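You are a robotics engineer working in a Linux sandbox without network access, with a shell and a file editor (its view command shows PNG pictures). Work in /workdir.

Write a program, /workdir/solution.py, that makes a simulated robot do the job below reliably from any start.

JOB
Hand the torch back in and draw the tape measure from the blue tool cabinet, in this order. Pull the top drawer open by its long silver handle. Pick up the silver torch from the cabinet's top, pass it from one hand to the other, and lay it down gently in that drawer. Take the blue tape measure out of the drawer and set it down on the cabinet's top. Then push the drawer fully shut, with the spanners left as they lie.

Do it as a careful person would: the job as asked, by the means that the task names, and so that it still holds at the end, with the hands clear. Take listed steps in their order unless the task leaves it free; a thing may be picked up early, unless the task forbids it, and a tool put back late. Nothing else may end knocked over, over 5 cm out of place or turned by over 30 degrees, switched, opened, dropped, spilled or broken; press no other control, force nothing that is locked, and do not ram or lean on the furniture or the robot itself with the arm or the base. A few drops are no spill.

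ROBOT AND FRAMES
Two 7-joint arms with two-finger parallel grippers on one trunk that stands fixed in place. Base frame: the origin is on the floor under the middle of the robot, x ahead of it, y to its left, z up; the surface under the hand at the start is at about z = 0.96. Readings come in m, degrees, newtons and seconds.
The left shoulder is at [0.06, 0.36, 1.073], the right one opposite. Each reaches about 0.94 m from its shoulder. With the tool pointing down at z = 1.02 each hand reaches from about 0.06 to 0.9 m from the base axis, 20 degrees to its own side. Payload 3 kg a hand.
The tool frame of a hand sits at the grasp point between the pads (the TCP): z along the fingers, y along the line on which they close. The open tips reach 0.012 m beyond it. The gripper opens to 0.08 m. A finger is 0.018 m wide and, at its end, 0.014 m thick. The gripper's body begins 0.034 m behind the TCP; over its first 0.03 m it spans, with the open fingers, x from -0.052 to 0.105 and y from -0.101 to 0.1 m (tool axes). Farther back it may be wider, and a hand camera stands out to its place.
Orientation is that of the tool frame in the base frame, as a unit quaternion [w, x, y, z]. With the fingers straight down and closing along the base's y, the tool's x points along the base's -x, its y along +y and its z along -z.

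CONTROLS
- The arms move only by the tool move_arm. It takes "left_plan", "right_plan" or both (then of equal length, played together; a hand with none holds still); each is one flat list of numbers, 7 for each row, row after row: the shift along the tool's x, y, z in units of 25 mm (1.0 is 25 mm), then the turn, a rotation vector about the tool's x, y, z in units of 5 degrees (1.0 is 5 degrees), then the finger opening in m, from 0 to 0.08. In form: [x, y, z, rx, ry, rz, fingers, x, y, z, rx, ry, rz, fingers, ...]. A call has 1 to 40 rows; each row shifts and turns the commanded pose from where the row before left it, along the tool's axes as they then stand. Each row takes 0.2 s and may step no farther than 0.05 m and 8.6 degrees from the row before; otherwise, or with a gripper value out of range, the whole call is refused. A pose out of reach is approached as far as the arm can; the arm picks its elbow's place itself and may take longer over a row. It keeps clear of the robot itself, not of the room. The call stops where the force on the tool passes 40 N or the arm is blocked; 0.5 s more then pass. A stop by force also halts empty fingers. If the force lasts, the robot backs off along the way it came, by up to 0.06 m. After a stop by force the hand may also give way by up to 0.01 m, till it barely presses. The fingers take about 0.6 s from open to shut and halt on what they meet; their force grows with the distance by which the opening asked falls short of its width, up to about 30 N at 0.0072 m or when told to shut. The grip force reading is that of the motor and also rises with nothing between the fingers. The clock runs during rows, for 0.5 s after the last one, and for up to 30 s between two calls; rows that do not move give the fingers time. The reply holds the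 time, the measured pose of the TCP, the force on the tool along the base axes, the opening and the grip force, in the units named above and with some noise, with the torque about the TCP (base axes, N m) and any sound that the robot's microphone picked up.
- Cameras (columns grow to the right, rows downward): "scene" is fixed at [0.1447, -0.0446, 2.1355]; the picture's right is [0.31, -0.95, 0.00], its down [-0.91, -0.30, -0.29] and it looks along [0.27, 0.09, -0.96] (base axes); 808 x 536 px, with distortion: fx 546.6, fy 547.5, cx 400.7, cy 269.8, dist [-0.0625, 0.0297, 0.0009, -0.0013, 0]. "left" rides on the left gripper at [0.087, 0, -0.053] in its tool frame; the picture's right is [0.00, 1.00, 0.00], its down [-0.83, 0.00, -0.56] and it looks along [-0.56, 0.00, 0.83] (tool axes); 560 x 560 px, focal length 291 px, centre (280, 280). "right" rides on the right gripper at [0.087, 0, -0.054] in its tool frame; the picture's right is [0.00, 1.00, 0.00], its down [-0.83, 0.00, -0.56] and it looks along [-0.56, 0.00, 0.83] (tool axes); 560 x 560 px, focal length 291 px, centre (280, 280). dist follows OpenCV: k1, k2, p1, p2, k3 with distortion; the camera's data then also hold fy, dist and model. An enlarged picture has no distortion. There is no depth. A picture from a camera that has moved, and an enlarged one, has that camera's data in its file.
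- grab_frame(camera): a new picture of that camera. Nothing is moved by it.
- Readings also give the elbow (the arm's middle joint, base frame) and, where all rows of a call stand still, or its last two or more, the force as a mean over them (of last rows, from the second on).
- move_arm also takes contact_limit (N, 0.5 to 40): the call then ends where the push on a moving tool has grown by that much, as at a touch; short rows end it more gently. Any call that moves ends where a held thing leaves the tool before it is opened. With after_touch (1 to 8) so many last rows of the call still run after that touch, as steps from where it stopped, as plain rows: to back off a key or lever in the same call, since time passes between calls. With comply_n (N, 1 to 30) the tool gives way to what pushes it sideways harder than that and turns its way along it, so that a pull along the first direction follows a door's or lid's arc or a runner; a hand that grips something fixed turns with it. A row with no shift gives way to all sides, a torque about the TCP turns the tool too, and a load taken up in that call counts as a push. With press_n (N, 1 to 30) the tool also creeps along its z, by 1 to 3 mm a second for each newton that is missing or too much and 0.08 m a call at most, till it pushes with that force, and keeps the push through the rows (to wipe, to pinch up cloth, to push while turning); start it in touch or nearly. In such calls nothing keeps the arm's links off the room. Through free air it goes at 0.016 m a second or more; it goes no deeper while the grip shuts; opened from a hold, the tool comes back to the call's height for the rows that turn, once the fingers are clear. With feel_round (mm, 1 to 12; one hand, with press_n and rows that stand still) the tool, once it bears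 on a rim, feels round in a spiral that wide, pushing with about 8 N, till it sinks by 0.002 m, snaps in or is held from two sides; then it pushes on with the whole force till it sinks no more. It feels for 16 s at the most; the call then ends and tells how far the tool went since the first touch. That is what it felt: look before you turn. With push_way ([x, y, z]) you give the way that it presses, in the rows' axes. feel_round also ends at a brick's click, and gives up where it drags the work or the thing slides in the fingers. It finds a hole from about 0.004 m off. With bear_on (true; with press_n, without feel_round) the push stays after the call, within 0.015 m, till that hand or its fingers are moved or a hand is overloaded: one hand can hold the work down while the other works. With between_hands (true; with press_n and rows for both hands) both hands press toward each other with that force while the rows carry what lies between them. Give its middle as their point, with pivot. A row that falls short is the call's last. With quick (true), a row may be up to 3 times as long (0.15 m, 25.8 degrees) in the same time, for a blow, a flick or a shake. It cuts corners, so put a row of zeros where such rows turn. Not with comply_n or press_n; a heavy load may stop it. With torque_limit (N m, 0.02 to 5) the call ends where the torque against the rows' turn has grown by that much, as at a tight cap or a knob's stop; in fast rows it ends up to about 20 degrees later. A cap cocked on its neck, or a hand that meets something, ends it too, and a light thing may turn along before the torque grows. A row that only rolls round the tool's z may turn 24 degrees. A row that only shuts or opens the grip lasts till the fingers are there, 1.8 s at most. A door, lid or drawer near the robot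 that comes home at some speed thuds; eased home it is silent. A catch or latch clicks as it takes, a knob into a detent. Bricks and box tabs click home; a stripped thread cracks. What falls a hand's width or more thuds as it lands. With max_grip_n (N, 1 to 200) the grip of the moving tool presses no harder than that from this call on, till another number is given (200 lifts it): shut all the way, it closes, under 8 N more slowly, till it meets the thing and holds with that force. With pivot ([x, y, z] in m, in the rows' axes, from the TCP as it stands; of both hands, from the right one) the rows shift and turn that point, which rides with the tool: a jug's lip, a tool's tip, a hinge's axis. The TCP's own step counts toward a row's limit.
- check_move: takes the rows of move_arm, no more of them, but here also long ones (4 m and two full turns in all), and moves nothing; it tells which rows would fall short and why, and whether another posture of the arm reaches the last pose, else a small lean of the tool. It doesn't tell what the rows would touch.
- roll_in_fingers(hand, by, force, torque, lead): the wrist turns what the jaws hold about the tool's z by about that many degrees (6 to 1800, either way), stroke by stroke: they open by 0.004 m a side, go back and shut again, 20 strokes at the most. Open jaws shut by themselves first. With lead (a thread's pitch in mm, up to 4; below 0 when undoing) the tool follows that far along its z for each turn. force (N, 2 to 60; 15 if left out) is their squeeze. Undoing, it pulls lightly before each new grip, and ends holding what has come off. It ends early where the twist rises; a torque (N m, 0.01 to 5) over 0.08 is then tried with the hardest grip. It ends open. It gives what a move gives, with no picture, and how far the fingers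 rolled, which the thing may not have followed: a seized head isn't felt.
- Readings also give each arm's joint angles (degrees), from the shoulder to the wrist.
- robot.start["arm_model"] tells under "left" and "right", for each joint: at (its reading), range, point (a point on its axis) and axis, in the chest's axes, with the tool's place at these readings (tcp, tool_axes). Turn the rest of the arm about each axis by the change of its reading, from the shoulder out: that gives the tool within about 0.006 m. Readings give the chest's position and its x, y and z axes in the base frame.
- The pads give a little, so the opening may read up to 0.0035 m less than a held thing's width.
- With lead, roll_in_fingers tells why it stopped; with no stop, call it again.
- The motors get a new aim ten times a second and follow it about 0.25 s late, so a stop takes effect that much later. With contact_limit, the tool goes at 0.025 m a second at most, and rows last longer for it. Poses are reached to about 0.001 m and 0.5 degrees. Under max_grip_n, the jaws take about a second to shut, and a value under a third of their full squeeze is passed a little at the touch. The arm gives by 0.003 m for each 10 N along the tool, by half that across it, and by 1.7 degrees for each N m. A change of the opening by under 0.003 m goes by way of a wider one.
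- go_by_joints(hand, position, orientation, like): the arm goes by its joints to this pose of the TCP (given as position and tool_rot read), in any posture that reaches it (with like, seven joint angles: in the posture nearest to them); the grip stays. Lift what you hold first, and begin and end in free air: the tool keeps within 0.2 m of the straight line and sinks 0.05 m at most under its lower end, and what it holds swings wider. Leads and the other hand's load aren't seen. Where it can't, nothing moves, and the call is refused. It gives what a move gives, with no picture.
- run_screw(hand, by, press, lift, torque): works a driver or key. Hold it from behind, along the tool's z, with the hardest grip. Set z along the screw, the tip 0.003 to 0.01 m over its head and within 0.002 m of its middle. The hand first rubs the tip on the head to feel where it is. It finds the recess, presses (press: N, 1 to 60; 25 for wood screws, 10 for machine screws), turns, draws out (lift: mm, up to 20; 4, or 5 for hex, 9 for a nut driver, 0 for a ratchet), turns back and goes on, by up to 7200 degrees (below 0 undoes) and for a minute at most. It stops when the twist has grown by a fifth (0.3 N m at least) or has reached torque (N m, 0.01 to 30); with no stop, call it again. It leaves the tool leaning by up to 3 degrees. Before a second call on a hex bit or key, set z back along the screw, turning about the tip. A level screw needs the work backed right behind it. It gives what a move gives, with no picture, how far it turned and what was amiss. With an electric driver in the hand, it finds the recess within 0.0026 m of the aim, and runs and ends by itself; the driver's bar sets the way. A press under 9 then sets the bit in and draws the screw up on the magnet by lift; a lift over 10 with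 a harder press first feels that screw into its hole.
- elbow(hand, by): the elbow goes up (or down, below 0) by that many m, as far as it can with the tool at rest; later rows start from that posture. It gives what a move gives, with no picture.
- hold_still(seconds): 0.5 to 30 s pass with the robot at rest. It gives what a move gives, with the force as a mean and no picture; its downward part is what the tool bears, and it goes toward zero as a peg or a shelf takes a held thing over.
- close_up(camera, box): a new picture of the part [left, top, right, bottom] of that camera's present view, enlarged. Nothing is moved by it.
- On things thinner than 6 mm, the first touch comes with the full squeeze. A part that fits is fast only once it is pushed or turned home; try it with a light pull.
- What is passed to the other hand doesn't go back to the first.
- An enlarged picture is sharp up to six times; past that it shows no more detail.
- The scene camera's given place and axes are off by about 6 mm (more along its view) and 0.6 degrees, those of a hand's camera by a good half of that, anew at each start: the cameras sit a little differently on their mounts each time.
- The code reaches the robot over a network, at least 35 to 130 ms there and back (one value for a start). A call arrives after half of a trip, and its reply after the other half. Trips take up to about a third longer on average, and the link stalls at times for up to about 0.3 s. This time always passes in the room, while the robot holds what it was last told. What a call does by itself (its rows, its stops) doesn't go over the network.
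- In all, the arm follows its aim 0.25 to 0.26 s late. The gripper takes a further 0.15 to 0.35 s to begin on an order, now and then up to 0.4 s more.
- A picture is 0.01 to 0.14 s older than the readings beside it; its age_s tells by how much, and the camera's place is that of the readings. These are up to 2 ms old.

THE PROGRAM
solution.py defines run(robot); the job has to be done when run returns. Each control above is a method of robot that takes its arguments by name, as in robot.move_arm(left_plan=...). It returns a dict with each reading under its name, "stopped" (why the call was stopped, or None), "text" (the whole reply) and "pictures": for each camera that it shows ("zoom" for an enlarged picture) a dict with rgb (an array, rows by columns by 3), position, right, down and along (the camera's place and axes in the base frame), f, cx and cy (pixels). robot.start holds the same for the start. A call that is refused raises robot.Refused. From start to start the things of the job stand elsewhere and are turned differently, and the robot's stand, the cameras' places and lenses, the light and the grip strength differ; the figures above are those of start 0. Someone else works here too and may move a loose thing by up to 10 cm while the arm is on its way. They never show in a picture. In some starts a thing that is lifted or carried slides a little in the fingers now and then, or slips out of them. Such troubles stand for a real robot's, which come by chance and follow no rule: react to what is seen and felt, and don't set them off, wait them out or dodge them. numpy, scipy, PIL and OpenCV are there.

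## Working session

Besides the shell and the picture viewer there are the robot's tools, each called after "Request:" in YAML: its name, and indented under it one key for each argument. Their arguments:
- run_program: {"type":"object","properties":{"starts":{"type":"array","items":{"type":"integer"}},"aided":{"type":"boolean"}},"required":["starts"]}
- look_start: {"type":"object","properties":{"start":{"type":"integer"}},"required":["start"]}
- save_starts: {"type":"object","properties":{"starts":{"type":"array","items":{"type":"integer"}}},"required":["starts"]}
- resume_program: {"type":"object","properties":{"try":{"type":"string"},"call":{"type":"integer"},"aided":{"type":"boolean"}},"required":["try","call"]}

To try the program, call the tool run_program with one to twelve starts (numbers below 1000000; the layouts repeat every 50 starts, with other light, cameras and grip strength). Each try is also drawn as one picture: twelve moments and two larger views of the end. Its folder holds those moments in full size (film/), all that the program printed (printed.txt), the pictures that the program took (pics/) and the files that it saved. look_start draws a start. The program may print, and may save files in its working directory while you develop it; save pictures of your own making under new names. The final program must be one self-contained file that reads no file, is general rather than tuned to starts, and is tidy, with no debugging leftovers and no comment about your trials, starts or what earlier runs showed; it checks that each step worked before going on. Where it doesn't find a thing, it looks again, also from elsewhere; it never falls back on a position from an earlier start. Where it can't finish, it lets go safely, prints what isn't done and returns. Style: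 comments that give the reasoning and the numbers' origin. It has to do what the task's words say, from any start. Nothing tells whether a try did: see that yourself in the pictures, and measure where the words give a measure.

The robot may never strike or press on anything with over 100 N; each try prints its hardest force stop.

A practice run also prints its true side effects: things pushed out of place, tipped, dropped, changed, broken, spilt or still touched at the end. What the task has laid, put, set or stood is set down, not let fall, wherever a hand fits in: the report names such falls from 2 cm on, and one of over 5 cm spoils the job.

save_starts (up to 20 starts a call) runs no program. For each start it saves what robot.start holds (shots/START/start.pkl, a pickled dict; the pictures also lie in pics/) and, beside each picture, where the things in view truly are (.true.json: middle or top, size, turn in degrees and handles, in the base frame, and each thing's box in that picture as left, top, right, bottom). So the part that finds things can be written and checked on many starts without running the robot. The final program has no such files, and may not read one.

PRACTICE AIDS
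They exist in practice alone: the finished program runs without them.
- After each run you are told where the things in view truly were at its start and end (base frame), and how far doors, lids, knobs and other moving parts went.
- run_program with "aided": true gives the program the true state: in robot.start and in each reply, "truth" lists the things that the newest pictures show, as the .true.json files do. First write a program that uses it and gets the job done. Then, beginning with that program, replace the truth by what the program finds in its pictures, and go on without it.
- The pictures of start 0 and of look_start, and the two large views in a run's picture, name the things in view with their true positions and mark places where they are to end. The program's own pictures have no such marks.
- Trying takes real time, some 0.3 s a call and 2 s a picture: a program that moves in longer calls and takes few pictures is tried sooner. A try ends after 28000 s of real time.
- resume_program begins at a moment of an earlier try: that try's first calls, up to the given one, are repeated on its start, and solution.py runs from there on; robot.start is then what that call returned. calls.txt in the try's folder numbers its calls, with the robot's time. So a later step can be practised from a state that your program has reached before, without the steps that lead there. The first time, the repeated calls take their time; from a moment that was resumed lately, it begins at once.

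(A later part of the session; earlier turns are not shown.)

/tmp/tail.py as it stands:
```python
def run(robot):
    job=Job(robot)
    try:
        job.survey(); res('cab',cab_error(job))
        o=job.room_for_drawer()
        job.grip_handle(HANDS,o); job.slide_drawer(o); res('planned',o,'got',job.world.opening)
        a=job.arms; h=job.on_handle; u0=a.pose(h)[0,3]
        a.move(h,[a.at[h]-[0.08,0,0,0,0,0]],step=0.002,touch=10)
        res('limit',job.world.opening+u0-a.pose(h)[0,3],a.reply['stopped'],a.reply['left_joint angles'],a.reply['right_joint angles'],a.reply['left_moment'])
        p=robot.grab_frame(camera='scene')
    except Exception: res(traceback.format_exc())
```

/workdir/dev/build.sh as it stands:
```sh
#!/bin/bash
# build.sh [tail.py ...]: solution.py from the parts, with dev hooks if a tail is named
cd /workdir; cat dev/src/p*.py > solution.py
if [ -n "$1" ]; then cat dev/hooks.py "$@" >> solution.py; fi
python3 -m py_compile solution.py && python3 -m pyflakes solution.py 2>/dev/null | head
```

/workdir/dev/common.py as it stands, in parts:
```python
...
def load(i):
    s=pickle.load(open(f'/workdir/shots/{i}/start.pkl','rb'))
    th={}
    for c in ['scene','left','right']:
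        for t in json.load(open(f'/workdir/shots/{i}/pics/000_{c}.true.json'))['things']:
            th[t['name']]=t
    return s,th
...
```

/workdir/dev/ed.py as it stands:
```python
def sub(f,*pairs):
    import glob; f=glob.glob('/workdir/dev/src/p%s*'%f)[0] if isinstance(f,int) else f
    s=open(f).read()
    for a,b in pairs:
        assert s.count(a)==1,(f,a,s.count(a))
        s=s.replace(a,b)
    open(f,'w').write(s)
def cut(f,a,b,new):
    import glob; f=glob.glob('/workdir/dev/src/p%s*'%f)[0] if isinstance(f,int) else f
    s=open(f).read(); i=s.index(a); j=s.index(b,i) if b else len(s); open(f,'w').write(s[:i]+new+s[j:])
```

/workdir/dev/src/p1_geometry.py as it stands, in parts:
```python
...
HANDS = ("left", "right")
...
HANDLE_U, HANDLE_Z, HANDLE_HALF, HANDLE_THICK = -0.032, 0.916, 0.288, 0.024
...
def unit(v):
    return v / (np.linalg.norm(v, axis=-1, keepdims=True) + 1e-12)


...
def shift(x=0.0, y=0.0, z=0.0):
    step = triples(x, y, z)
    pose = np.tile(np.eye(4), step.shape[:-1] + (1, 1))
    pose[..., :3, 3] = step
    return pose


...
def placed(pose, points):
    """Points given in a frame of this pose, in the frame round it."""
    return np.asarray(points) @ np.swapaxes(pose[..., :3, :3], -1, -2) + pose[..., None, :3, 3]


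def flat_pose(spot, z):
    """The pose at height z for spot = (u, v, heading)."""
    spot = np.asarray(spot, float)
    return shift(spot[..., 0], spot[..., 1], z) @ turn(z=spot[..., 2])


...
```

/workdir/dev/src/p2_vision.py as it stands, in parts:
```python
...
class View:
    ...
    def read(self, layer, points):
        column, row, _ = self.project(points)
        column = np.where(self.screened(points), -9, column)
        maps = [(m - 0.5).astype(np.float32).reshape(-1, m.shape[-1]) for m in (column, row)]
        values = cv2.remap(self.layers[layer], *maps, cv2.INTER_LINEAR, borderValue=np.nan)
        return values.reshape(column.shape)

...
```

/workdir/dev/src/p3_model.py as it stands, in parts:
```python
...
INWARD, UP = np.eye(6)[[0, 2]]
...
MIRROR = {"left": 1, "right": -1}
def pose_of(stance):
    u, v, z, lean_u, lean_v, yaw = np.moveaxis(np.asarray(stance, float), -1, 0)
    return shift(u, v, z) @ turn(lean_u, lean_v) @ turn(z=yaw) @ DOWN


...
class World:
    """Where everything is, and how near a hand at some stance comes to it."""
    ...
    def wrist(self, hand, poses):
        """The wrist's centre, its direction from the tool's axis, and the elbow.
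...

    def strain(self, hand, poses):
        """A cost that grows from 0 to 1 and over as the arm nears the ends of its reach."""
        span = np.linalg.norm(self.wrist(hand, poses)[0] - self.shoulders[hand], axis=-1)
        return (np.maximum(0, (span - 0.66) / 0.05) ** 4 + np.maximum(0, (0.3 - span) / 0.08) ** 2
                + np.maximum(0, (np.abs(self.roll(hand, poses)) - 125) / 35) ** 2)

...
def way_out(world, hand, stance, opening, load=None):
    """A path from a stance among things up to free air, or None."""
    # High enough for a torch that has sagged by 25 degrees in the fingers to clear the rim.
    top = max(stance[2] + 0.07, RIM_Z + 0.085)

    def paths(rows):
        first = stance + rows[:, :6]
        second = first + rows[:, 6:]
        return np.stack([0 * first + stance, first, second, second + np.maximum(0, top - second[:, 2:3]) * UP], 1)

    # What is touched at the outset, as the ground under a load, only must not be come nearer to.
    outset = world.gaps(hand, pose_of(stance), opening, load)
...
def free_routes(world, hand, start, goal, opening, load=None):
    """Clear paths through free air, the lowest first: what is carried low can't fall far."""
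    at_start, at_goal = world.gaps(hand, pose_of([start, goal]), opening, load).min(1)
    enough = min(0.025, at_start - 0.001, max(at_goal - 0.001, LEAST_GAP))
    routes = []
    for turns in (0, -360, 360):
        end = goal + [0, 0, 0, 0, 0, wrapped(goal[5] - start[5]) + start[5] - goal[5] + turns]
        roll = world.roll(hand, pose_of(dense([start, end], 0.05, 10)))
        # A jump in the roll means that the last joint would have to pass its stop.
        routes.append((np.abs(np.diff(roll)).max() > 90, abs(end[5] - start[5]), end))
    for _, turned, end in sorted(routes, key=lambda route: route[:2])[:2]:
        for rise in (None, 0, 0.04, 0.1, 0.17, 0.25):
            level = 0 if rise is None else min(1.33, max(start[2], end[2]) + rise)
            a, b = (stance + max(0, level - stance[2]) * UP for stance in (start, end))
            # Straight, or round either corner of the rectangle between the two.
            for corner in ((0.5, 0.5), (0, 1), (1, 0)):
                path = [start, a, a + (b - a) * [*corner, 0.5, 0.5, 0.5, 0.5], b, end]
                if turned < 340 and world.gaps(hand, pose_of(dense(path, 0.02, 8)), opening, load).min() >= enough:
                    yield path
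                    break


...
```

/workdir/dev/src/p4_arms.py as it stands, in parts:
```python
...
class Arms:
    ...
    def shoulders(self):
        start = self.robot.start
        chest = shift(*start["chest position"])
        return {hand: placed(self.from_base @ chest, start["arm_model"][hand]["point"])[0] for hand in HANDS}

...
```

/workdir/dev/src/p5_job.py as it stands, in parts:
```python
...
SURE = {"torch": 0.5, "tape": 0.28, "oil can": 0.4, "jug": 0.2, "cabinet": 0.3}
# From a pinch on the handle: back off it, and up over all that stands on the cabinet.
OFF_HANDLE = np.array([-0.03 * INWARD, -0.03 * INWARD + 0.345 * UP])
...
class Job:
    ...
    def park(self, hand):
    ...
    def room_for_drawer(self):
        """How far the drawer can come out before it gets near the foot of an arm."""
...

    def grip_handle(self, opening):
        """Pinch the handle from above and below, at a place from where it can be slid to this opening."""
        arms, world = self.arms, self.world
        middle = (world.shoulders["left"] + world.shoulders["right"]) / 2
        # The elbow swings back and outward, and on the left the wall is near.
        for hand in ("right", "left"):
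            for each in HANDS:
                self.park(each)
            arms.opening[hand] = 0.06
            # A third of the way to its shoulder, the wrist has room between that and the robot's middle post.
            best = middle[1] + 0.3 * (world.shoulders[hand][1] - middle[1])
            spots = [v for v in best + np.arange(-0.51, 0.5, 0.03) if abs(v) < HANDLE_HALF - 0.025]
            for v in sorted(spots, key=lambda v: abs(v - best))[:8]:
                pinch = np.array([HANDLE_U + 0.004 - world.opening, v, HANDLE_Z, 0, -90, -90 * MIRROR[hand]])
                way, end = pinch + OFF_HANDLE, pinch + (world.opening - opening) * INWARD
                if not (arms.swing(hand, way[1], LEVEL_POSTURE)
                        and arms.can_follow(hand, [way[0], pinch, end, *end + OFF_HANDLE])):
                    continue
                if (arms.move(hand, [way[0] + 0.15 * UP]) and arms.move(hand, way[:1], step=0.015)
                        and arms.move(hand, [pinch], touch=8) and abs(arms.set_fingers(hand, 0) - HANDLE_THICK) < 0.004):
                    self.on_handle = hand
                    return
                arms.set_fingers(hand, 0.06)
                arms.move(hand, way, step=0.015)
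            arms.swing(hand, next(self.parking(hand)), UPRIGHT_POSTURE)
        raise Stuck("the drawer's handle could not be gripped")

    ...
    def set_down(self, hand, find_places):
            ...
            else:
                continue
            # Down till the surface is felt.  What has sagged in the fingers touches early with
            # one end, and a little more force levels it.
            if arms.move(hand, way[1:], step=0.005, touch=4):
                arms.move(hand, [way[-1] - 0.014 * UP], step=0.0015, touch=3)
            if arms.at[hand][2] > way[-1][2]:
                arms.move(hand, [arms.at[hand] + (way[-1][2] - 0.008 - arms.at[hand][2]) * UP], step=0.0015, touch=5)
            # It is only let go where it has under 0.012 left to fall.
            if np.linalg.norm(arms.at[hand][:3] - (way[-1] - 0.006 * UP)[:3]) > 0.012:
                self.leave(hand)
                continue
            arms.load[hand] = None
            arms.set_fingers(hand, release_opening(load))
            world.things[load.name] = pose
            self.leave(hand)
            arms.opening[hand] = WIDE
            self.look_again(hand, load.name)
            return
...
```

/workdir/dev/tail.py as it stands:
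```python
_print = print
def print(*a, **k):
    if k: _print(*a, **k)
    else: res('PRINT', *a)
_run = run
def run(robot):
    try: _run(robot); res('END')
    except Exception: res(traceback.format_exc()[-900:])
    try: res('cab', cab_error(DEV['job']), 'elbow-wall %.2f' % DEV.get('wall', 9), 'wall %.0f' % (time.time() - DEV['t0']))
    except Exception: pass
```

```bash
cd /workdir && dev/lg 16 '^#11[0-9]' 170 | grep -v '^ note\|^>> look_again\|find_' | sed -E 's/ q \[[^]]*\]//; s/ pics.*//' | awk '/^#206/{exit} {print}' | grep -v 'R n12\|L n12\|elbow' | cut -c1-125
```

```text
 #113 check l row 21: the arm would meet the robot's body; short by 0.004 m and 1.0 degrees; another posture of the arm reach
 #114 check l row 13: joint 7 at its end (1 is at the shoulder); short by 0.026 m and 5.0 degrees; another posture of the arm
 #115 check l row 13: joint 7 at its end (1 is at the shoulder); short by 0.032 m and 6.0 degrees; another posture of the arm
#120 t199 L n6 [-0.093 -0.162 1.063] [-48. -38. 152.] w0.0803 F [-1.5, 0.3, 0.7] SHORT 
 #121 check l row 9: joint 2, 7 at its end (1 is at the shoulder); short by 0.042 m and 8.0 degrees; another posture of the a
 #122 check l row 13: joint 2, 7 at its end (1 is at the shoulder); short by 0.036 m and 7.0 degrees; another posture of the 
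 #123 check l row 17: joint 6, 7 at its end (1 is at the shoulder); short by 0.005 m and 1.0 degrees; another posture of the 
#128 t209 L n4 [-0.151 0.56 1.299] [-0. -0. 23.] w0.0803 F [0.2, -0.5, 0.0] 
#132 t217 R n4 [-0.077 -0.205 1.05] [-46. -41. 138.] w0.0801 F [-0.7, -0.8, 0.1] 
<< grasp right cost 5.74 [-0.038 -0.25 0.888 -45.747 -41.963 138.088] open 0.080 w 0.072 firm False
<< now [-0.029 -0.262 0.885 -139.048] true [-0.028 -0.263 0.886 -139.154 1.]
#135 t223 R n27 [-0.08 -0.203 0.92] [-46. -41. 138.] w0.0801 F [0.6, 0.1, -0.7] T6 
<< now [-0.029 -0.262 0.885 -139.626] true [-0.028 -0.263 0.886 -139.154 1.]
#137 t226 R n9 [-0.057 -0.229 0.901] [-46. -41. 138.] w0.0801 F [-0.8, 0.0, 0.8] T6 
<< now [-0.028 -0.262 0.885 -138.962] true [-0.028 -0.263 0.886 -139.154 1.]
#139 t228 R n7 [-0.037 -0.249 0.886] [-46. -41. 138.] w0.0801 F [0.5, -0.3, -0.5] T6 
#140 t230 R n3 [-0.037 -0.249 0.886] [-45. -42. 139.] w0.0723 F [-0.2, 0.5, -1.1] 
>> leave ['right'] wall 177
#141 t231 R n2 [-0.038 -0.25 0.89] [-45. -42. 139.] w0.0723 F [0.2, 0.6, -3.1] 
 inhand [2.5 1.4 -1.4] yaw -5.6 tilt 0 M [0.05, 0.01, -0.01]
#142 t238 R n26 [-0.119 -0.172 1.052] [-49. -43. 149.] w0.0723 F [0.2, -0.2, -2.4] 
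 inhand [3. 1.8 -1.] yaw -5.0 tilt 11 M [0.04, 0.0, 0.0]
>> set_down ['right'] wall 183
#144 t241 R n6 [-0.123 -0.094 1.052] [-46. -41. 132.] w0.0723 F [0.4, 0.3, -2.9] 
 inhand [1.9 2.3 -0.8] yaw -4.8 tilt 5 M [0.06, 0.03, 0.01]
#146 t248 R n34 [-0.125 -0.092 0.893] [-46. -41. 132.] w0.0723 F [-0.4, 0.4, -3.1] T4 
 inhand [2.4 2.1 -1.3] yaw -4.8 tilt 5 M [0.02, 0.05, -0.02]
#147 t250 R n10 [-0.124 -0.093 0.889] [-46. -41. 132.] w0.0723 F [0.3, 0.2, -1.8] T3 STOP6: touch
 inhand [1.9 1.6 -1.2] yaw -4.8 tilt 5 M [0.04, 0.04, -0.01]
#148 t252 R n3 [-0.124 -0.093 0.889] [-46. -41. 132.] w0.0799 F [-0.2, 0.0, 0.1] 
>> leave ['right'] wall 193
#149 t256 R n21 [-0.165 -0.045 1.053] [-46. -41. 132.] w0.0799 F [0.9, -0.2, 0.1] 
<< now [-0.116 -0.105 0.885 -143.72] true [-0.115 -0.106 0.886 -144.154 1.]
>> reach_for ['tape', ('left', 'right')] wall 196
#154 t265 R n4 [-0.096 -0.592 1.3] [0. -0. -8.] w0.0799 F [0.5, -0.1, 0.2] 
<< grasp left cost 0.18 [-0.116 -0.105 0.895 -0.001 0.001 -143.701] open 0.072 w 0.036 firm True
<< now [-0.115 -0.104 0.885 -145.318] true [-0.115 -0.106 0.886 -144.154 1.]
#160 t276 L n18 [-0.115 -0.105 0.967] [-0. -1. -144.] w0.0721 F [-0.1, -0.4, 0.6] T6 
<< now [-0.117 -0.104 0.885 -145.792] true [-0.115 -0.106 0.886 -144.154 1.]
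#162 t278 L n9 [-0.116 -0.104 0.926] [-0. -1. -144.] w0.0721 F [-0.9, -0.7, -0.2] T6 
<< now [-0.115 -0.103 0.885 -146.018] true [-0.115 -0.106 0.886 -144.154 1.]
#164 t281 L n7 [-0.115 -0.103 0.897] [-0. -0. -144.] w0.0721 F [0.1, -0.2, -1.0] T6 
#165 t282 L n3 [-0.115 -0.103 0.897] [-0. -1. -144.] w0.0320 F [0.5, -0.2, -1.2] 
>> leave ['left'] wall 214
#166 t283 L n2 [-0.114 -0.103 0.9] [-0. -0. -144.] w0.0320 F [0.1, -0.3, -3.1] 
 inhand [-1.7 -0.1 1.2] yaw 0.5 tilt 0 M [0.03, -0.02, -0.02]
#167 t286 L n18 [-0.115 -0.104 0.956] [0. -0. -144.] w0.0003 F [-0.5, -0.7, -0.5] STOP9: the held thing left the tool
 inhand [-0.9 5. 59.4] yaw 0.6 tilt 1 M [0.01, -0.04, -0.04]
>> after_drop [] wall 216
RES PRINT the tape slipped out of the left hand; looking for it
>> leave ['left'] wall 216
>> look_for ['tape', 'right'] wall 217
#174 t301 R n8 [-0.001 0.016 1.333] [9. -14. 6.] w0.0799 F [-0.6, 0.4, 0.3] 
#177 t304 R n8 [0.09 -0.136 1.335] [6. -4. 5.] w0.0799 F [-0.6, -0.3, -0.5] 
#181 t313 R n2 [-0.184 0.113 1.195] [-4. 3. -4.] w0.0799 F [-0.2, -0.8, -0.1] 
>> reach_for ['tape', ('left', 'right')] wall 236
#184 t320 R n10 [-0.11 -0.107 1.054] [0. -0. 34.] w0.0720 F [-0.5, -0.1, -0.6] 
<< grasp right cost 0.18 [-0.112 -0.109 0.895 -0.001 0.001 34.582] open 0.072 w 0.036 firm True
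<< now [-0.114 -0.108 0.885 -143.025] true [-0.113 -0.108 0.886 -143.154 1.]
#187 t325 R n18 [-0.112 -0.106 0.966] [0. -0. 34.] w0.0720 F [-0.1, -0.2, -1.0] T6 
<< now [-0.114 -0.108 0.885 -142.98] true [-0.113 -0.108 0.886 -143.154 1.]
#189 t328 R n9 [-0.112 -0.106 0.927] [0. -0. 34.] w0.0720 F [-0.4, -0.4, 0.2] T6 
<< now [-0.114 -0.109 0.885 -142.668] true [-0.113 -0.108 0.886 -143.154 1.]
#191 t330 R n7 [-0.111 -0.107 0.897] [0. -0. 34.] w0.0720 F [-0.3, -0.3, 0.8] T6 
#192 t331 R n3 [-0.111 -0.107 0.897] [0. -0. 34.] w0.0323 F [0.9, -0.1, -0.4] 
>> leave ['right'] wall 246
#193 t332 R n2 [-0.112 -0.108 0.9] [0. -0. 34.] w0.0321 F [0.2, -0.5, -2.2] 
 inhand [2.1 0.1 1.2] yaw -0.2 tilt 0 M [0.04, -0.02, 0.02]
#194 t336 R n17 [-0.111 -0.107 1.054] [0. -0. 34.] w0.0319 F [-0.3, 0.1, -2.5] 
 inhand [1.8 0.1 29.6] yaw -0.2 tilt 0 M [0.02, -0.02, 0.02]
>> set_down ['right'] wall 250
 #195 check r row 9: the arm is stretched; short by 0.021 m and 0.0 degrees; another posture of the arm reaches the last pose
 #196 check r row 9: the arm is stretched; short by 0.008 m and 0.0 degrees; another posture of the arm reaches the last pose
 #197 check r row 9: the arm is stretched; short by 0.015 m and 0.0 degrees; another posture of the arm reaches the last pose
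 #198 check r row 9: the arm is stretched; short by 0.022 m and 1.0 degrees; another posture of the arm reaches the last pose
 #199 check r row 9: the arm is stretched; short by 0.008 m and 0.0 degrees; another posture of the arm reaches the last pose
 #200 check r row 9: the arm is stretched; short by 0.015 m and 0.0 degrees; another posture of the arm reaches the last pose
 inhand [2. -0.2 29.5] yaw -0.2 tilt 1 M [-0.05, -0.02, -0.03]
#203 t342 R n5 [0.126 0.06 1.082] [-0. -0. 47.] w0.0319 F [1.2, 0.3, -3.2] 
 inhand [1.8 -0.6 29.5] yaw 0.3 tilt 1 M [-0.01, -0.02, 0.0]
#205 t346 R n16 [0.127 0.061 1.033] [-0. -0. 47.] w0.0319 F [0.6, -0.2, -2.3] T4 STOP13: touch
 inhand [2.1 -0.4 28.8] yaw 0.3 tilt 1 M [0.01, 0.01, 0.01]
```

```bash
cd /workdir && cat > /tmp/e.py <<'EOF'
exec(open('dev/ed.py').read())
sub(5,('''            # It is only let go where it has under 0.012 left to fall.
            if np.linalg.norm(arms.at[hand][:3] - (way[-1] - 0.006 * UP)[:3]) > 0.012:
''','''            # A touch that is earlier than sliding can explain is with something else.
            off = arms.at[hand] - (way[-1] - 0.006 * UP)
            if off[2] > LONGEST_SLIDE[load.name] or np.hypot(*off[:2]) > 0.012:
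'''),
('''# From a pinch on the handle''','''# How far a thing can slide down between the pads and still be held: its half height and half a pad.
LONGEST_SLIDE = {"torch": 0.024, "tape": 0.048}
# From a pinch on the handle'''))
sub(3,("RIM_Z + 0.085)","RIM_Z + 0.09)"))
EOF
python3 /tmp/e.py && dev/build.sh dev/tail.py
```

```text
(no output)
```

Request:
run_program:
  starts: [28,29,31,32,34,35,36,37,38,39,40,41]
  aided: true

```text
start 28: the program ran to its end; ended at 336 s after 161 calls; force stops 0; side effects: none; picture: runs/027_start28/film.png
truly, at the start (base frame, m): top tool cabinet drawer middle [0.621, 0.01, 0.872], slid to 0.0 (shut 0.0, open 0.375); torch middle [0.663, 0.208, 0.982], turned -106.0 degrees; tool cabinet top top [0.72, 0.01, 0.96], turned -90.0 degrees; oil can middle [0.62, -0.218, 1.053], turned -80.0 degrees; measuring jug middle [0.85, -0.23, 1.032], turned -60.0 degrees
truly, at the end (base frame, m): top tool cabinet drawer middle [0.621, 0.01, 0.872], slid to -0.0 (shut 0.0, open 0.375); tape measure middle [0.672, 0.007, 0.993], turned 145.0 degrees; tool cabinet top top [0.72, 0.01, 0.96], turned -90.0 degrees; polisher switch middle [0.515, -0.67, 0.933], turned to 0.0 degrees (shut 0.0, open 90.0)
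truly, parts that move: top tool cabinet drawer slides from 0 (shut) to 375 (open) mm: 0 at the start, 0 to 324.7 on the way, -0 at the end; polisher switch turns from 0 (shut) to 90 (open) degrees: 0 at the start, 0 to 0 on the way, 0 at the end

start 29: the program ran to its end; ended at 412 s after 206 calls; force stops 0; side effects: none; picture: runs/027_start29/film.png
truly, at the start (base frame, m): top tool cabinet drawer middle [0.671, 0.01, 0.872], slid to 0.0 (shut 0.0, open 0.375); torch middle [0.672, 0.154, 0.982], turned 86.0 degrees; tool cabinet top top [0.77, 0.01, 0.96], turned -90.0 degrees; oil can middle [0.67, -0.225, 1.053], turned -80.0 degrees; measuring jug middle [0.9, -0.23, 1.032], turned -60.0 degrees
truly, at the end (base frame, m): top tool cabinet drawer middle [0.671, 0.01, 0.872], slid to -0.0 (shut 0.0, open 0.375); torch middle [0.668, 0.093, 0.872], turned -2.0 degrees; tape measure middle [0.724, 0.013, 0.993], turned 163.0 degrees; tool cabinet top top [0.77, 0.01, 0.96], turned -90.0 degrees; polisher switch middle [0.565, -0.67, 0.933], turned to 0.0 degrees (shut 0.0, open 90.0)
truly, parts that move: top tool cabinet drawer slides from 0 (shut) to 375 (open) mm: 0 at the start, 0 to 368.8 on the way, -0 at the end; vice screw bar turns from 0 (shut) to 200 (open) degrees: 0 at the start, 0 to 0 on the way, 0 at the end; polisher switch turns from 0 (shut) to 90 (open) degrees: 0 at the start, 0 to 0 on the way, 0 at the end

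start 31: the program ran to its end; ended at 236 s after 121 calls; force stops 0; side effects: none; picture: runs/027_start31/film.png
truly, at the start (base frame, m): top tool cabinet drawer middle [0.621, -0.04, 0.872], slid to 0.0 (shut 0.0, open 0.375); torch middle [0.755, 0.05, 0.982], turned 72.0 degrees; tool cabinet top top [0.72, -0.04, 0.96], turned -90.0 degrees; oil can middle [0.62, -0.262, 1.053], turned -80.0 degrees; measuring jug middle [0.85, -0.28, 1.032], turned -60.0 degrees
truly, at the end (base frame, m): top tool cabinet drawer middle [0.621, -0.04, 0.872], slid to -0.0 (shut 0.0, open 0.375); torch middle [0.678, 0.062, 0.872], turned 10.0 degrees; tape measure middle [0.672, -0.041, 0.993], turned -129.0 degrees; tool cabinet top top [0.72, -0.04, 0.96], turned -90.0 degrees; polisher switch middle [0.515, -0.72, 0.933], turned to 0.0 degrees (shut 0.0, open 90.0)
truly, parts that move: top tool cabinet drawer slides from 0 (shut) to 375 (open) mm: 0 at the start, 0 to 313.4 on the way, -0 at the end; polisher switch turns from 0 (shut) to 90 (open) degrees: 0 at the start, 0 to 0 on the way, 0 at the end

start 32: the program ran to its end; ended at 245 s after 132 calls; force stops 0; side effects: none; picture: runs/027_start32/film.png
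truly, at the start (base frame, m): top tool cabinet drawer middle [0.671, 0.06, 0.872], slid to 0.0 (shut 0.0, open 0.375); torch middle [0.712, 0.194, 0.982], turned 26.0 degrees; tool cabinet top top [0.77, 0.06, 0.96], turned -90.0 degrees; oil can middle [0.633, -0.13, 1.053], turned -80.0 degrees
truly, at the end (base frame, m): top tool cabinet drawer middle [0.671, 0.06, 0.872], slid to 0.0 (shut 0.0, open 0.375); torch middle [0.773, -0.033, 0.872], turned 1.0 degrees; tape measure middle [0.695, 0.06, 0.993], turned -48.0 degrees; tool cabinet top top [0.77, 0.06, 0.96], turned -90.0 degrees; polisher switch middle [0.565, -0.62, 0.933], turned to 0.0 degrees (shut 0.0, open 90.0)
truly, parts that move: top tool cabinet drawer slides from 0 (shut) to 375 (open) mm: 0 at the start, 0 to 354.9 on the way, 0 at the end; second tool cabinet drawer slides from 0 (shut) to 375 (open) mm: 0 at the start, 0 to 0 on the way, 0 at the end; third tool cabinet drawer slides from 0 (shut) to 375 (open) mm: 0 at the start, 0 to 0 on the way, 0 at the end; fourth tool cabinet drawer slides from 0 (shut) to 375 (open) mm: 0 at the start, 0 to 0 on the way, 0 at the end; polisher switch turns from 0 (shut) to 90 (open) degrees: 0 at the start, 0 to 0 on the way, 0 at the end

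start 34: the program ran to its end; ended at 324 s after 155 calls; force stops 0; side effects: none; picture: runs/027_start34/film.png
truly, at the start (base frame, m): top tool cabinet drawer middle [0.621, 0.01, 0.872], slid to 0.0 (shut 0.0, open 0.375); torch middle [0.687, 0.297, 0.982], turned 18.0 degrees; tool cabinet top top [0.72, 0.01, 0.96], turned -90.0 degrees; oil can middle [0.598, -0.18, 1.053], turned -80.0 degrees; measuring jug middle [0.85, -0.23, 1.032], turned -60.0 degrees
truly, at the end (base frame, m): top tool cabinet drawer middle [0.621, 0.01, 0.872], slid to 0.0 (shut 0.0, open 0.375); torch middle [0.64, 0.098, 0.872], turned -175.0 degrees; tape measure middle [0.673, 0.009, 0.993], turned -28.0 degrees; tool cabinet top top [0.72, 0.01, 0.96], turned -90.0 degrees; polisher switch middle [0.515, -0.67, 0.933], turned to 0.0 degrees (shut 0.0, open 90.0)
truly, parts that move: top tool cabinet drawer slides from 0 (shut) to 375 (open) mm: 0 at the start, 0 to 326.7 on the way, 0 at the end; vice screw bar turns from 0 (shut) to 200 (open) degrees: 0 at the start, 0 to 0 on the way, 0 at the end; vice jaw slides from 0 (shut) to 80 (open) mm: 0 at the start, 0 to 0 on the way, 0 at the end; polisher switch turns from 0 (shut) to 90 (open) degrees: 0 at the start, 0 to 0 on the way, 0 at the end

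start 35: the program ran to its end; ended at 270 s after 125 calls; force stops 0; side effects: none; picture: runs/027_start35/film.png
truly, at the start (base frame, m): top tool cabinet drawer middle [0.621, 0.01, 0.872], slid to 0.0 (shut 0.0, open 0.375); torch middle [0.776, 0.088, 0.982], turned -31.0 degrees; tool cabinet top top [0.72, 0.01, 0.96], turned -90.0 degrees; oil can middle [0.551, -0.18, 1.053], turned -80.0 degrees; measuring jug middle [0.85, -0.23, 1.032], turned -60.0 degrees
truly, at the end (base frame, m): top tool cabinet drawer middle [0.294, 0.01, 0.872], slid to 0.3268 (shut 0.0, open 0.375); torch middle [0.373, -0.08, 0.871], turned 168.0 degrees; tape measure middle [0.532, 0.121, 0.886], turned -22.0 degrees; tool cabinet top top [0.72, 0.01, 0.96], turned -90.0 degrees; polisher switch middle [0.515, -0.67, 0.933], turned to 0.0 degrees (shut 0.0, open 90.0)
truly, parts that move: top tool cabinet drawer slides from 0 (shut) to 375 (open) mm: 0 at the start, 0 to 326.8 on the way, 326.8 at the end; polisher switch turns from 0 (shut) to 90 (open) degrees: 0 at the start, 0 to 0 on the way, 0 at the end

start 36: the program ran to its end; ended at 277 s after 141 calls; force stops 0; side effects: none; picture: runs/027_start36/film.png
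truly, at the start (base frame, m): top tool cabinet drawer middle [0.671, 0.01, 0.872], slid to 0.0 (shut 0.0, open 0.375); torch middle [0.779, 0.05, 0.982], turned 144.0 degrees; tool cabinet top top [0.77, 0.01, 0.96], turned -90.0 degrees; oil can middle [0.67, -0.129, 1.053], turned -80.0 degrees
truly, at the end (base frame, m): top tool cabinet drawer middle [0.671, 0.01, 0.872], slid to -0.0 (shut 0.0, open 0.375); torch middle [0.677, -0.088, 0.872], turned -173.0 degrees; tape measure middle [0.705, 0.035, 0.993], turned -85.0 degrees; tool cabinet top top [0.77, 0.01, 0.96], turned -90.0 degrees; polisher switch middle [0.565, -0.67, 0.933], turned to 0.0 degrees (shut 0.0, open 90.0)
truly, parts that move: top tool cabinet drawer slides from 0 (shut) to 375 (open) mm: 0 at the start, 0 to 368.8 on the way, -0 at the end; polisher switch turns from 0 (shut) to 90 (open) degrees: 0 at the start, 0 to 0 on the way, 0 at the end; vice screw bar turns from 0 (shut) to 200 (open) degrees: 0 at the start, 0 to 0 on the way, 0 at the end

start 37: the program ran to its end; ended at 230 s after 116 calls; force stops 0; side effects: none; picture: runs/027_start37/film.png
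truly, at the start (base frame, m): top tool cabinet drawer middle [0.621, 0.06, 0.872], slid to 0.0 (shut 0.0, open 0.375); torch middle [0.656, -0.03, 0.982], turned -24.0 degrees; tool cabinet top top [0.72, 0.06, 0.96], turned -90.0 degrees; oil can middle [0.62, -0.201, 1.053], turned -80.0 degrees; measuring jug middle [0.85, -0.18, 1.032], turned -60.0 degrees
truly, at the end (base frame, m): top tool cabinet drawer middle [0.621, 0.06, 0.872], slid to 0.0 (shut 0.0, open 0.375); torch middle [0.683, -0.042, 0.871], turned 162.0 degrees; tape measure middle [0.671, 0.055, 0.993], turned -173.0 degrees; tool cabinet top top [0.72, 0.06, 0.96], turned -90.0 degrees; polisher switch middle [0.515, -0.62, 0.933], turned to 0.0 degrees (shut 0.0, open 90.0)
truly, parts that move: top tool cabinet drawer slides from 0 (shut) to 375 (open) mm: 0 at the start, 0 to 301.7 on the way, 0 at the end; polisher switch turns from 0 (shut) to 90 (open) degrees: 0 at the start, 0 to 0 on the way, 0 at the end

start 38: the program ran to its end; ended at 237 s after 118 calls; force stops 0; side effects: none; picture: runs/027_start38/film.png
truly, at the start (base frame, m): top tool cabinet drawer middle [0.621, 0.06, 0.872], slid to 0.0 (shut 0.0, open 0.375); torch middle [0.766, 0.142, 0.982], turned -46.0 degrees; tool cabinet top top [0.72, 0.06, 0.96], turned -90.0 degrees; oil can middle [0.62, -0.185, 1.053], turned -80.0 degrees; measuring jug middle [0.85, -0.18, 1.032], turned -60.0 degrees
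truly, at the end (base frame, m): top tool cabinet drawer middle [0.621, 0.06, 0.872], slid to 0.0 (shut 0.0, open 0.375); torch middle [0.678, -0.035, 0.871], turned 160.0 degrees; tape measure middle [0.67, 0.062, 0.993], turned 24.0 degrees; tool cabinet top top [0.72, 0.06, 0.96], turned -90.0 degrees; polisher switch middle [0.515, -0.62, 0.933], turned to 0.0 degrees (shut 0.0, open 90.0)
truly, parts that move: top tool cabinet drawer slides from 0 (shut) to 375 (open) mm: 0 at the start, 0 to 301.6 on the way, 0 at the end; polisher switch turns from 0 (shut) to 90 (open) degrees: 0 at the start, 0 to 0 on the way, 0 at the end

start 39: the program ran to its end; ended at 358 s after 216 calls; force stops 0; side effects: none; picture: runs/027_start39/film.png
truly, at the start (base frame, m): top tool cabinet drawer middle [0.721, 0.11, 0.872], slid to 0.0 (shut 0.0, open 0.375); torch middle [0.911, 0.309, 0.982], turned -110.0 degrees; tool cabinet top top [0.82, 0.11, 0.96], turned -90.0 degrees; oil can middle [0.661, -0.08, 1.053], turned -80.0 degrees; measuring jug middle [0.95, -0.13, 1.032], turned -60.0 degrees
truly, at the end (base frame, m): top tool cabinet drawer middle [0.352, 0.11, 0.872], slid to 0.3695 (shut 0.0, open 0.375); torch middle [0.354, 0.014, 0.872], turned 9.0 degrees; top tool cabinet drawer inside top [0.441, 0.11, 0.852], turned -90.0 degrees; tape measure middle [0.671, 0.098, 0.993], turned 45.0 degrees; tool cabinet top top [0.82, 0.11, 0.96], turned -90.0 degrees; oil can middle [0.661, -0.08, 1.053], turned -80.0 degrees; second tool cabinet drawer middle [0.721, 0.11, 0.779], slid to 0.0 (shut 0.0, open 0.375); spanner middle [0.449, 0.11, 0.856], turned 0.0 degrees; spanner middle [0.442, -0.057, 0.856], turned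 0.0 degrees; measuring jug middle [0.95, -0.13, 1.032], turned -60.0 degrees; spanner middle [0.439, 0.277, 0.856], turned -3.0 degrees; third tool cabinet drawer middle [0.721, 0.11, 0.685], slid to 0.0 (shut 0.0, open 0.375)
truly, parts that move: top tool cabinet drawer slides from 0 (shut) to 375 (open) mm: 0 at the start, 0 to 369.5 on the way, 369.5 at the end; second tool cabinet drawer slides from 0 (shut) to 375 (open) mm: 0 at the start, 0 to 0 on the way, 0 at the end; third tool cabinet drawer slides from 0 (shut) to 375 (open) mm: 0 at the start, 0 to 0 on the way, 0 at the end; fourth tool cabinet drawer slides from 0 (shut) to 375 (open) mm: 0 at the start, 0 to 0 on the way, 0 at the end

start 40: the program ran to its end; ended at 386 s after 203 calls; force stops 0; side effects: none; picture: runs/027_start40/film.png
truly, at the start (base frame, m): top tool cabinet drawer middle [0.621, 0.01, 0.872], slid to 0.0 (shut 0.0, open 0.375); torch middle [0.663, 0.066, 0.982], turned -160.0 degrees; tool cabinet top top [0.72, 0.01, 0.96], turned -90.0 degrees; oil can middle [0.62, -0.138, 1.053], turned -80.0 degrees; measuring jug middle [0.85, -0.23, 1.032], turned -60.0 degrees
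truly, at the end (base frame, m): top tool cabinet drawer middle [0.621, 0.01, 0.872], slid to -0.0 (shut 0.0, open 0.375); torch middle [0.625, 0.099, 0.868], turned 176.0 degrees; tape measure middle [0.66, 0.025, 0.993], turned 44.0 degrees; tool cabinet top top [0.72, 0.01, 0.96], turned -90.0 degrees; polisher switch middle [0.515, -0.67, 0.933], turned to 0.0 degrees (shut 0.0, open 90.0)
truly, parts that move: top tool cabinet drawer slides from 0 (shut) to 375 (open) mm: 0 at the start, 0 to 322.5 on the way, -0 at the end; polisher switch turns from 0 (shut) to 90 (open) degrees: 0 at the start, 0 to 0 on the way, 0 at the end; vice screw bar turns from 0 (shut) to 200 (open) degrees: 0 at the start, 0 to 0 on the way, 0 at the end; vice jaw slides from 0 (shut) to 80 (open) mm: 0 at the start, 0 to 0 on the way, 0 at the end

start 41: the program ran to its end; ended at 318 s after 171 calls; force stops 0; side effects: none; picture: runs/027_start41/film.png
truly, at the start (base frame, m): top tool cabinet drawer middle [0.621, -0.09, 0.872], slid to 0.0 (shut 0.0, open 0.375); torch middle [0.653, 0.166, 0.982], turned 138.0 degrees; tool cabinet top top [0.72, -0.09, 0.96], turned -90.0 degrees; oil can middle [0.551, -0.28, 1.053], turned -80.0 degrees; measuring jug middle [0.85, -0.33, 1.032], turned -60.0 degrees
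truly, at the end (base frame, m): top tool cabinet drawer middle [0.621, -0.09, 0.872], slid to -0.0 (shut 0.0, open 0.375); torch middle [0.625, 0.017, 0.87], turned 176.0 degrees; tape measure middle [0.663, -0.077, 0.993], turned 63.0 degrees; tool cabinet top top [0.72, -0.09, 0.96], turned -90.0 degrees; polisher switch middle [0.515, -0.77, 0.933], turned to 0.0 degrees (shut 0.0, open 90.0)
truly, parts that move: top tool cabinet drawer slides from 0 (shut) to 375 (open) mm: 0 at the start, 0 to 301.6 on the way, -0 at the end; polisher switch turns from 0 (shut) to 90 (open) degrees: 0 at the start, 0 to 0 on the way, 0 at the end; second tool cabinet drawer slides from 0 (shut) to 375 (open) mm: 0 at the start, 0 to 0 on the way, 0 at the end; third tool cabinet drawer slides from 0 (shut) to 375 (open) mm: 0 at the start, 0 to 0 on the way, 0 at the end; fourth tool cabinet drawer slides from 0 (shut) to 375 (open) mm: 0 at the start, 0 to 0 on the way, 0 at the end; vice screw bar turns from 0 (shut) to 200 (open) degrees: 0 at the start, 0 to 0 on the way, 0 at the end; vice jaw slides from 0 (shut) to 80 (open) mm: 0 at the start, 0 to 0 on the way, 0 at the end
```

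```bash
cd /workdir && python3 - <<'EOF'
s=open('dev/sm').read()
s=s.replace("if np.linalg.norm(e-last)>5: print","if np.linalg.norm(e-last)>9 and not slipped: print").replace("prev=''; tb","prev=''; slipped=0; tb")
s=s.replace("call=l.split()[0]","call=l.split()[0]; slipped='left the tool' in l")
s=s.replace("        elif 'stopped in' in l and","        elif 'left the tool' in l and l.startswith('#'): print('  ',call,'SLIP',l.split()[2],l[l.index('['):l.index(']')+1])\n        elif 'slipped out' in l or l.startswith('<< slid False') or l=='RES END': pass\n        elif 'stopped' in l and")
s=s.replace("elif l.startswith('>> look_for') or","elif l.startswith('>> look_for') and not slipped and not after or").replace("        if l.startswith('File')","        if l.startswith('>> after_drop'): after=1\n        if l.startswith('>> reach_for'): after=0\n        if l.startswith('File')").replace("slipped=0; tb","slipped=after=0; tb")
s=s.replace("elif l.startswith('RES') and not l.startswith('RES Trace'): print('  ',l[4:150])","elif l.startswith('RES cab'):\n            w=float(l.split('wall')[1].split()[0]); e=np.array(re.findall(r'[-\\d.]+',l.split(']')[0]),float)\n            if w<.15 or abs(e[:2]).max()>3: print('  ',l[4:])\n        elif l.startswith('RES') and not l.startswith('RES Trace'): print('  ',l[4:170].replace('tape true ','').replace(' spanners 3',''))")
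open('dev/sm','w').write(s)
EOF
dev/sm 27
```

```text
== 027_start28
   open 0.324 depth 0.052 lat -0.148 yaw -162 err [-4. -0.]
   #83 t167 R n36 [-0.161 0.089 0.88] [0. 6. 179.] w0.0284 F [-0.3, -0.5, -1.6] T4 STOP36: touch
   #84 t168 R n7 [-0.161 0.089 0.879] [0. 7. 179.] w0.0284 F [-0.5, 0.6, -1.6] T5 STOP5: touch
   #107 inhand [-0.4 1.4 13.6] yaw -3.2 tilt 4 M [0.01, 
   #112 t230 L n34 [-0.124 -0.09 0.899] [-36. -54. 147.] w0.0319 F [0.5, 0.3, 0.8] T4 STOP34: touch
   #113 t231 L n7 [-0.124 -0.089 0.899] [-36. -54. 147.] w0.0319 F [-0.8, 0.3, -0.1] T5 STOP3: touch
   cab [1.71 0.69 0.29] elbow-wall 0.14 wall 243
== 027_start29
   open 0.369 depth 0.005 lat -0.073 yaw 143 err [-2. 2.]
   #86 t171 R n37 [-0.204 0.095 0.897] [0. 5. 176.] w0.0000 F [-0.1, 1.4, 6.6] T4 STOP37: touch
   #86 inhand [6.6 -6.6 21.8] yaw 5.6 tilt 72 M [-0.01,
   #152 t300 R n30 [-0.152 -0.062 1.059] [-21. -59. 162.] w0.0000 F [0.7, -0.3, 0.9] ['heard: thud']
   #152 inhand [-142.1 -2.6 88.5] yaw 1.0 tilt 1 M [-0.0
== 027_start31
   open 0.313 depth -0.248 lat -0.049 yaw -121 err [-2. 0.]
== 027_start32
   open 0.355 depth -0.253 lat 0.066 yaw -137 err [-0. -1.]
== 027_start34
   open 0.327 depth 0.037 lat -0.249 yaw 7 err [1. 3.]
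== 027_start35
   open 0.327 depth 0.042 lat 0.112 yaw -22 err [-1. 1.]
   PRINT Stopped: no hand can get at the tape where it lies. Not done: set the tape measure on the top; shut the drawer.
== 027_start36
   open 0.369 depth -0.058 lat 0.073 yaw -87 err [1. -0.]
== 027_start37
   open 0.302 depth -0.213 lat 0.052 yaw -172 err [-0. 0.]
   #67 inhand [2.1 -2.1 21.3] yaw -4.3 tilt 85 M [-0.09
   #71 inhand [-0.6 -3.6 4.4] yaw -3.4 tilt 90 M [-0.04
== 027_start38
   open 0.301 depth -0.051 lat 0.077 yaw 41 err [1. 1.]
== 027_start39
   #27 t56 R n7 [-0.427 -0.216 0.946] [-0. -90. 90.] w0.0599 F [0.4, -0.4, -1.0] STOP4: the arm was blocked (arm near the robot's body)
   #28 t57 R n18 [-0.427 -0.215 0.953] [0. -90. 90.] w0.0599 F [0.0, -0.2, -0.3] T20 STOP4: the arm was blocked (arm near the robot's body)
   open 0.370 depth 0.006 lat 0.078 yaw 106 err [3. -0.]
   #81 inhand [16.4 -4.1 174.3] yaw 1.7 tilt 72 M [0.01
   #83 SLIP R [-0.205 -0.093 1.053]
   PRINT Stopped: the right hand could not be moved aside. Not done: shut the drawer.
   PRINT The hands could not be taken clear: the right hand could not be moved aside.
== 027_start40
   open 0.322 depth -0.158 lat -0.101 yaw 32 err [1. 1.]
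   #54 SLIP L [0.132 0.172 1.056]
   #116 SLIP L [-0.16 -0.06 1.181]
   #146 SLIP L [-0.158 -0.097 1.009]
   cab [3.7 -3.5 0.53] elbow-wall 0.30 wall 276
== 027_start41
   open 0.302 depth 0.046 lat -0.036 yaw 90 err [-0. -1.]
   cab [2.1 1.03 -0.08] elbow-wall 0.13 wall 253
```

```bash
cd /workdir && dev/lg 39 'shut_drawer' 210 | sed -E 's/ w[0-9.]+ F \[[^]]*\]//' | head -30 | cut -c1-150
```

```text
 state shut_drawer call 180
>> shut_drawer [] wall 266
 #181 check r row 2: the arm is stretched; short by 0.048 m and 0.0 degrees; another posture of the arm reaches the last pose)
 #182 check r row 2: the arm is stretched; short by 0.04 m and 0.0 degrees; another posture of the arm reaches the last pose)
 #183 check r row 2: the arm is stretched; short by 0.04 m and 0.0 degrees; another posture of the arm reaches the last pose)
 #184 check r row 20: joint 2, 7 at its end (1 is at the shoulder); short by 0.045 m and 11.0 degrees; another posture of the arm reaches the last pos
 #185 check r row 2: the arm is stretched; short by 0.048 m and 0.0 degrees; another posture of the arm reaches the last pose)
 #186 check r row 2: the arm is stretched; short by 0.04 m and 0.0 degrees; another posture of the arm reaches the last pose)
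 #187 check r row 2: the arm is stretched; short by 0.048 m and 0.0 degrees; another posture of the arm reaches the last pose)
 #188 check r row 2: the arm is stretched; short by 0.04 m and 0.0 degrees; another posture of the arm reaches the last pose)
 #189 check r row 2: the arm is stretched; short by 0.04 m and 0.0 degrees; another posture of the arm reaches the last pose)
 #190 check r row 2: the arm is stretched; short by 0.048 m and 0.0 degrees; another posture of the arm reaches the last pose)
 #191 check r row 2: the arm is stretched; short by 0.04 m and 0.0 degrees; another posture of the arm reaches the last pose)
 #192 check r row 2: the arm is stretched; short by 0.04 m and 0.0 degrees; another posture of the arm reaches the last pose)
 #193 check r row 2: the arm is stretched; short by 0.048 m and 0.0 degrees; another posture of the arm reaches the last pose)
 #194 check r row 2: the arm is stretched; short by 0.04 m and 0.0 degrees; another posture of the arm reaches the last pose)
 #195 check r row 2: the arm is stretched; short by 0.04 m and 0.0 degrees; another posture of the arm reaches the last pose)
 #196 check r row 20: joint 2, 7 at its end (1 is at the shoulder); short by 0.01 m and 2.0 degrees; another posture of the arm reaches the last pose)
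 #197 check r row 2: the arm is stretched; short by 0.048 m and 0.0 degrees; another posture of the arm reaches the last pose)
 #198 check r row 2: the arm is stretched; short by 0.04 m and 0.0 degrees; another posture of the arm reaches the last pose)
RES PRINT Stopped: the right hand could not be moved aside. Not done: shut the drawer.
 #199 check r row 2: the arm is stretched; short by 0.048 m and 0.0 degrees; another posture of the arm reaches the last pose)
 #200 check r row 2: the arm is stretched; short by 0.04 m and 0.0 degrees; another posture of the arm reaches the last pose)
 #201 check r row 2: the arm is stretched; short by 0.04 m and 0.0 degrees; another posture of the arm reaches the last pose)
 #202 check r row 20: joint 2, 7 at its end (1 is at the shoulder); short by 0.045 m and 11.0 degrees; another posture of the arm reaches the last pos
 #203 check r row 2: the arm is stretched; short by 0.048 m and 0.0 degrees; another posture of the arm reaches the last pose)
 #204 check r row 2: the arm is stretched; short by 0.04 m and 0.0 degrees; another posture of the arm reaches the last pose)
 #205 check r row 2: the arm is stretched; short by 0.048 m and 0.0 degrees; another posture of the arm reaches the last pose)
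 #206 check r row 2: the arm is stretched; short by 0.04 m and 0.0 degrees; another posture of the arm reaches the last pose)
 #207 check r row 2: the arm is stretched; short by 0.04 m and 0.0 degrees; another posture of the arm reaches the last pose)
```

```bash
cd /workdir && cat > /tmp/e.py <<'EOF'
exec(open('dev/ed.py').read())
sub(3,('''    routes = []
    for turns in (0, -360, 360):''','''
    def raised(stance, level):
        """Straight up, but slanting towards the shoulder where the arm is stretched."""
        rise = max(0, level - stance[2])
        home = np.r_[unit((world.shoulders[hand] - stance[:3]) * [1, 1, 0]), 0, 0, 0]
        return stance + rise * (UP + 0.8 * home * (world.span(hand, pose_of(stance + rise * UP)) > 0.68))

    routes = []
    for turns in (0, -360, 360):'''),
('''            a, b = (stance + max(0, level - stance[2]) * UP for stance in (start, end))
''','''            a, b = raised(start, level), raised(end, level)
'''),
('''    def strain(self, hand, poses):
        """A cost that grows from 0 to 1 and over as the arm nears the ends of its reach."""
        span = np.linalg.norm(self.wrist(hand, poses)[0] - self.shoulders[hand], axis=-1)
''','''    def span(self, hand, poses):
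        """From the shoulder to the wrist's centre; 0.72 with the arm straight."""
        return np.linalg.norm(self.wrist(hand, poses)[0] - self.shoulders[hand], axis=-1)

    def strain(self, hand, poses):
        """A cost that grows from 0 to 1 and over as the arm nears the ends of its reach."""
        span = self.span(hand, poses)
'''))
cut(5,"    def grip_handle(self, opening):","                way, end = pinch",'''    def handle_pinches(self, hand, opening):
        """Stances for pinching the handle from above and below, the best for sliding it to this opening first."""
        world = self.world
        pinches = np.array([[HANDLE_U + 0.004 - world.opening, v, HANDLE_Z, 0, -90, -90 * MIRROR[hand]]
                            for v in np.arange(0.025 - HANDLE_HALF, HANDLE_HALF - 0.024, 0.02)])
        # The wrist, 0.207 behind the TCP, has to pass between the robot's post and the arm's own shoulder.
        back = np.linspace(0, opening - world.opening, 12) + 0.207 + 0.03
        wrists = pinches[:, None, :2] - back[:, None] * [1, 0]
        to_post, to_shoulder = (np.linalg.norm(wrists - point[:2], axis=-1).min(1)
                                for point in (placed(self.arms.from_base, [ROBOT_POST])[0], world.shoulders[hand]))
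        cost = np.abs(to_shoulder - 0.31) + 3 * np.maximum(0, 0.12 - to_post)
        return pinches[np.argsort(cost)[:8]]

    def grip_handle(self, opening):
        arms, world = self.arms, self.world
        # The elbow swings back and outward, and on the left the wall is near.
        for hand in ("right", "left"):
            for each in HANDS:
                self.park(each)
            arms.opening[hand] = 0.06
            for pinch in self.handle_pinches(hand, opening):
''')
sub(5,("# From a pinch on the handle","# The foot of the post that carries the scene camera, in base axes.\nROBOT_POST = (-0.16, 0, 0)\n# From a pinch on the handle"))
EOF
python3 /tmp/e.py && dev/build.sh dev/tail.py && python3 - <<'EOF'
exec(open('/workdir/dev/off.py').read())
class A: pass
for x,y,yaw in ((.62,.01,0),(.67,.01,0),(.67,.06,0),(.72,-.09,0),(.82,.11,0),(.87,-.04,0)):
    j=Job.__new__(Job); j.arms=A(); F=np.linalg.inv(flat_pose([x,y,yaw],0)@shift(-.23)); j.arms.from_base=F
    j.world=World({h:placed(F,[[.06,.36*MIRROR[h],1.073]])[0] for h in HANDS}); o=j.room_for_drawer()
    print(x,y,'%.3f'%o,j.handle_pinches('right',o)[:,1]+y)
EOF
```

```text
0.62 0.01 0.228 [-0.113 -0.093 -0.133 -0.153 -0.073 -0.173 -0.053 -0.193]
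0.67 0.01 0.278 [-0.113 -0.093 -0.133 -0.153 -0.073 -0.173 -0.053 -0.193]
0.67 0.06 0.254 [-0.083 -0.103 -0.063 -0.123 -0.043 -0.143 -0.163 -0.183]
0.72 -0.09 0.304 [-0.093 -0.073 -0.113 -0.053 -0.133 -0.153 -0.033 -0.173]
0.82 0.11 0.370 [-0.053 -0.033 -0.073 -0.093 -0.013 -0.113  0.007  0.027]
0.87 -0.04 0.370 [-0.043 -0.063 -0.023 -0.083 -0.003 -0.103  0.017 -0.123]
```

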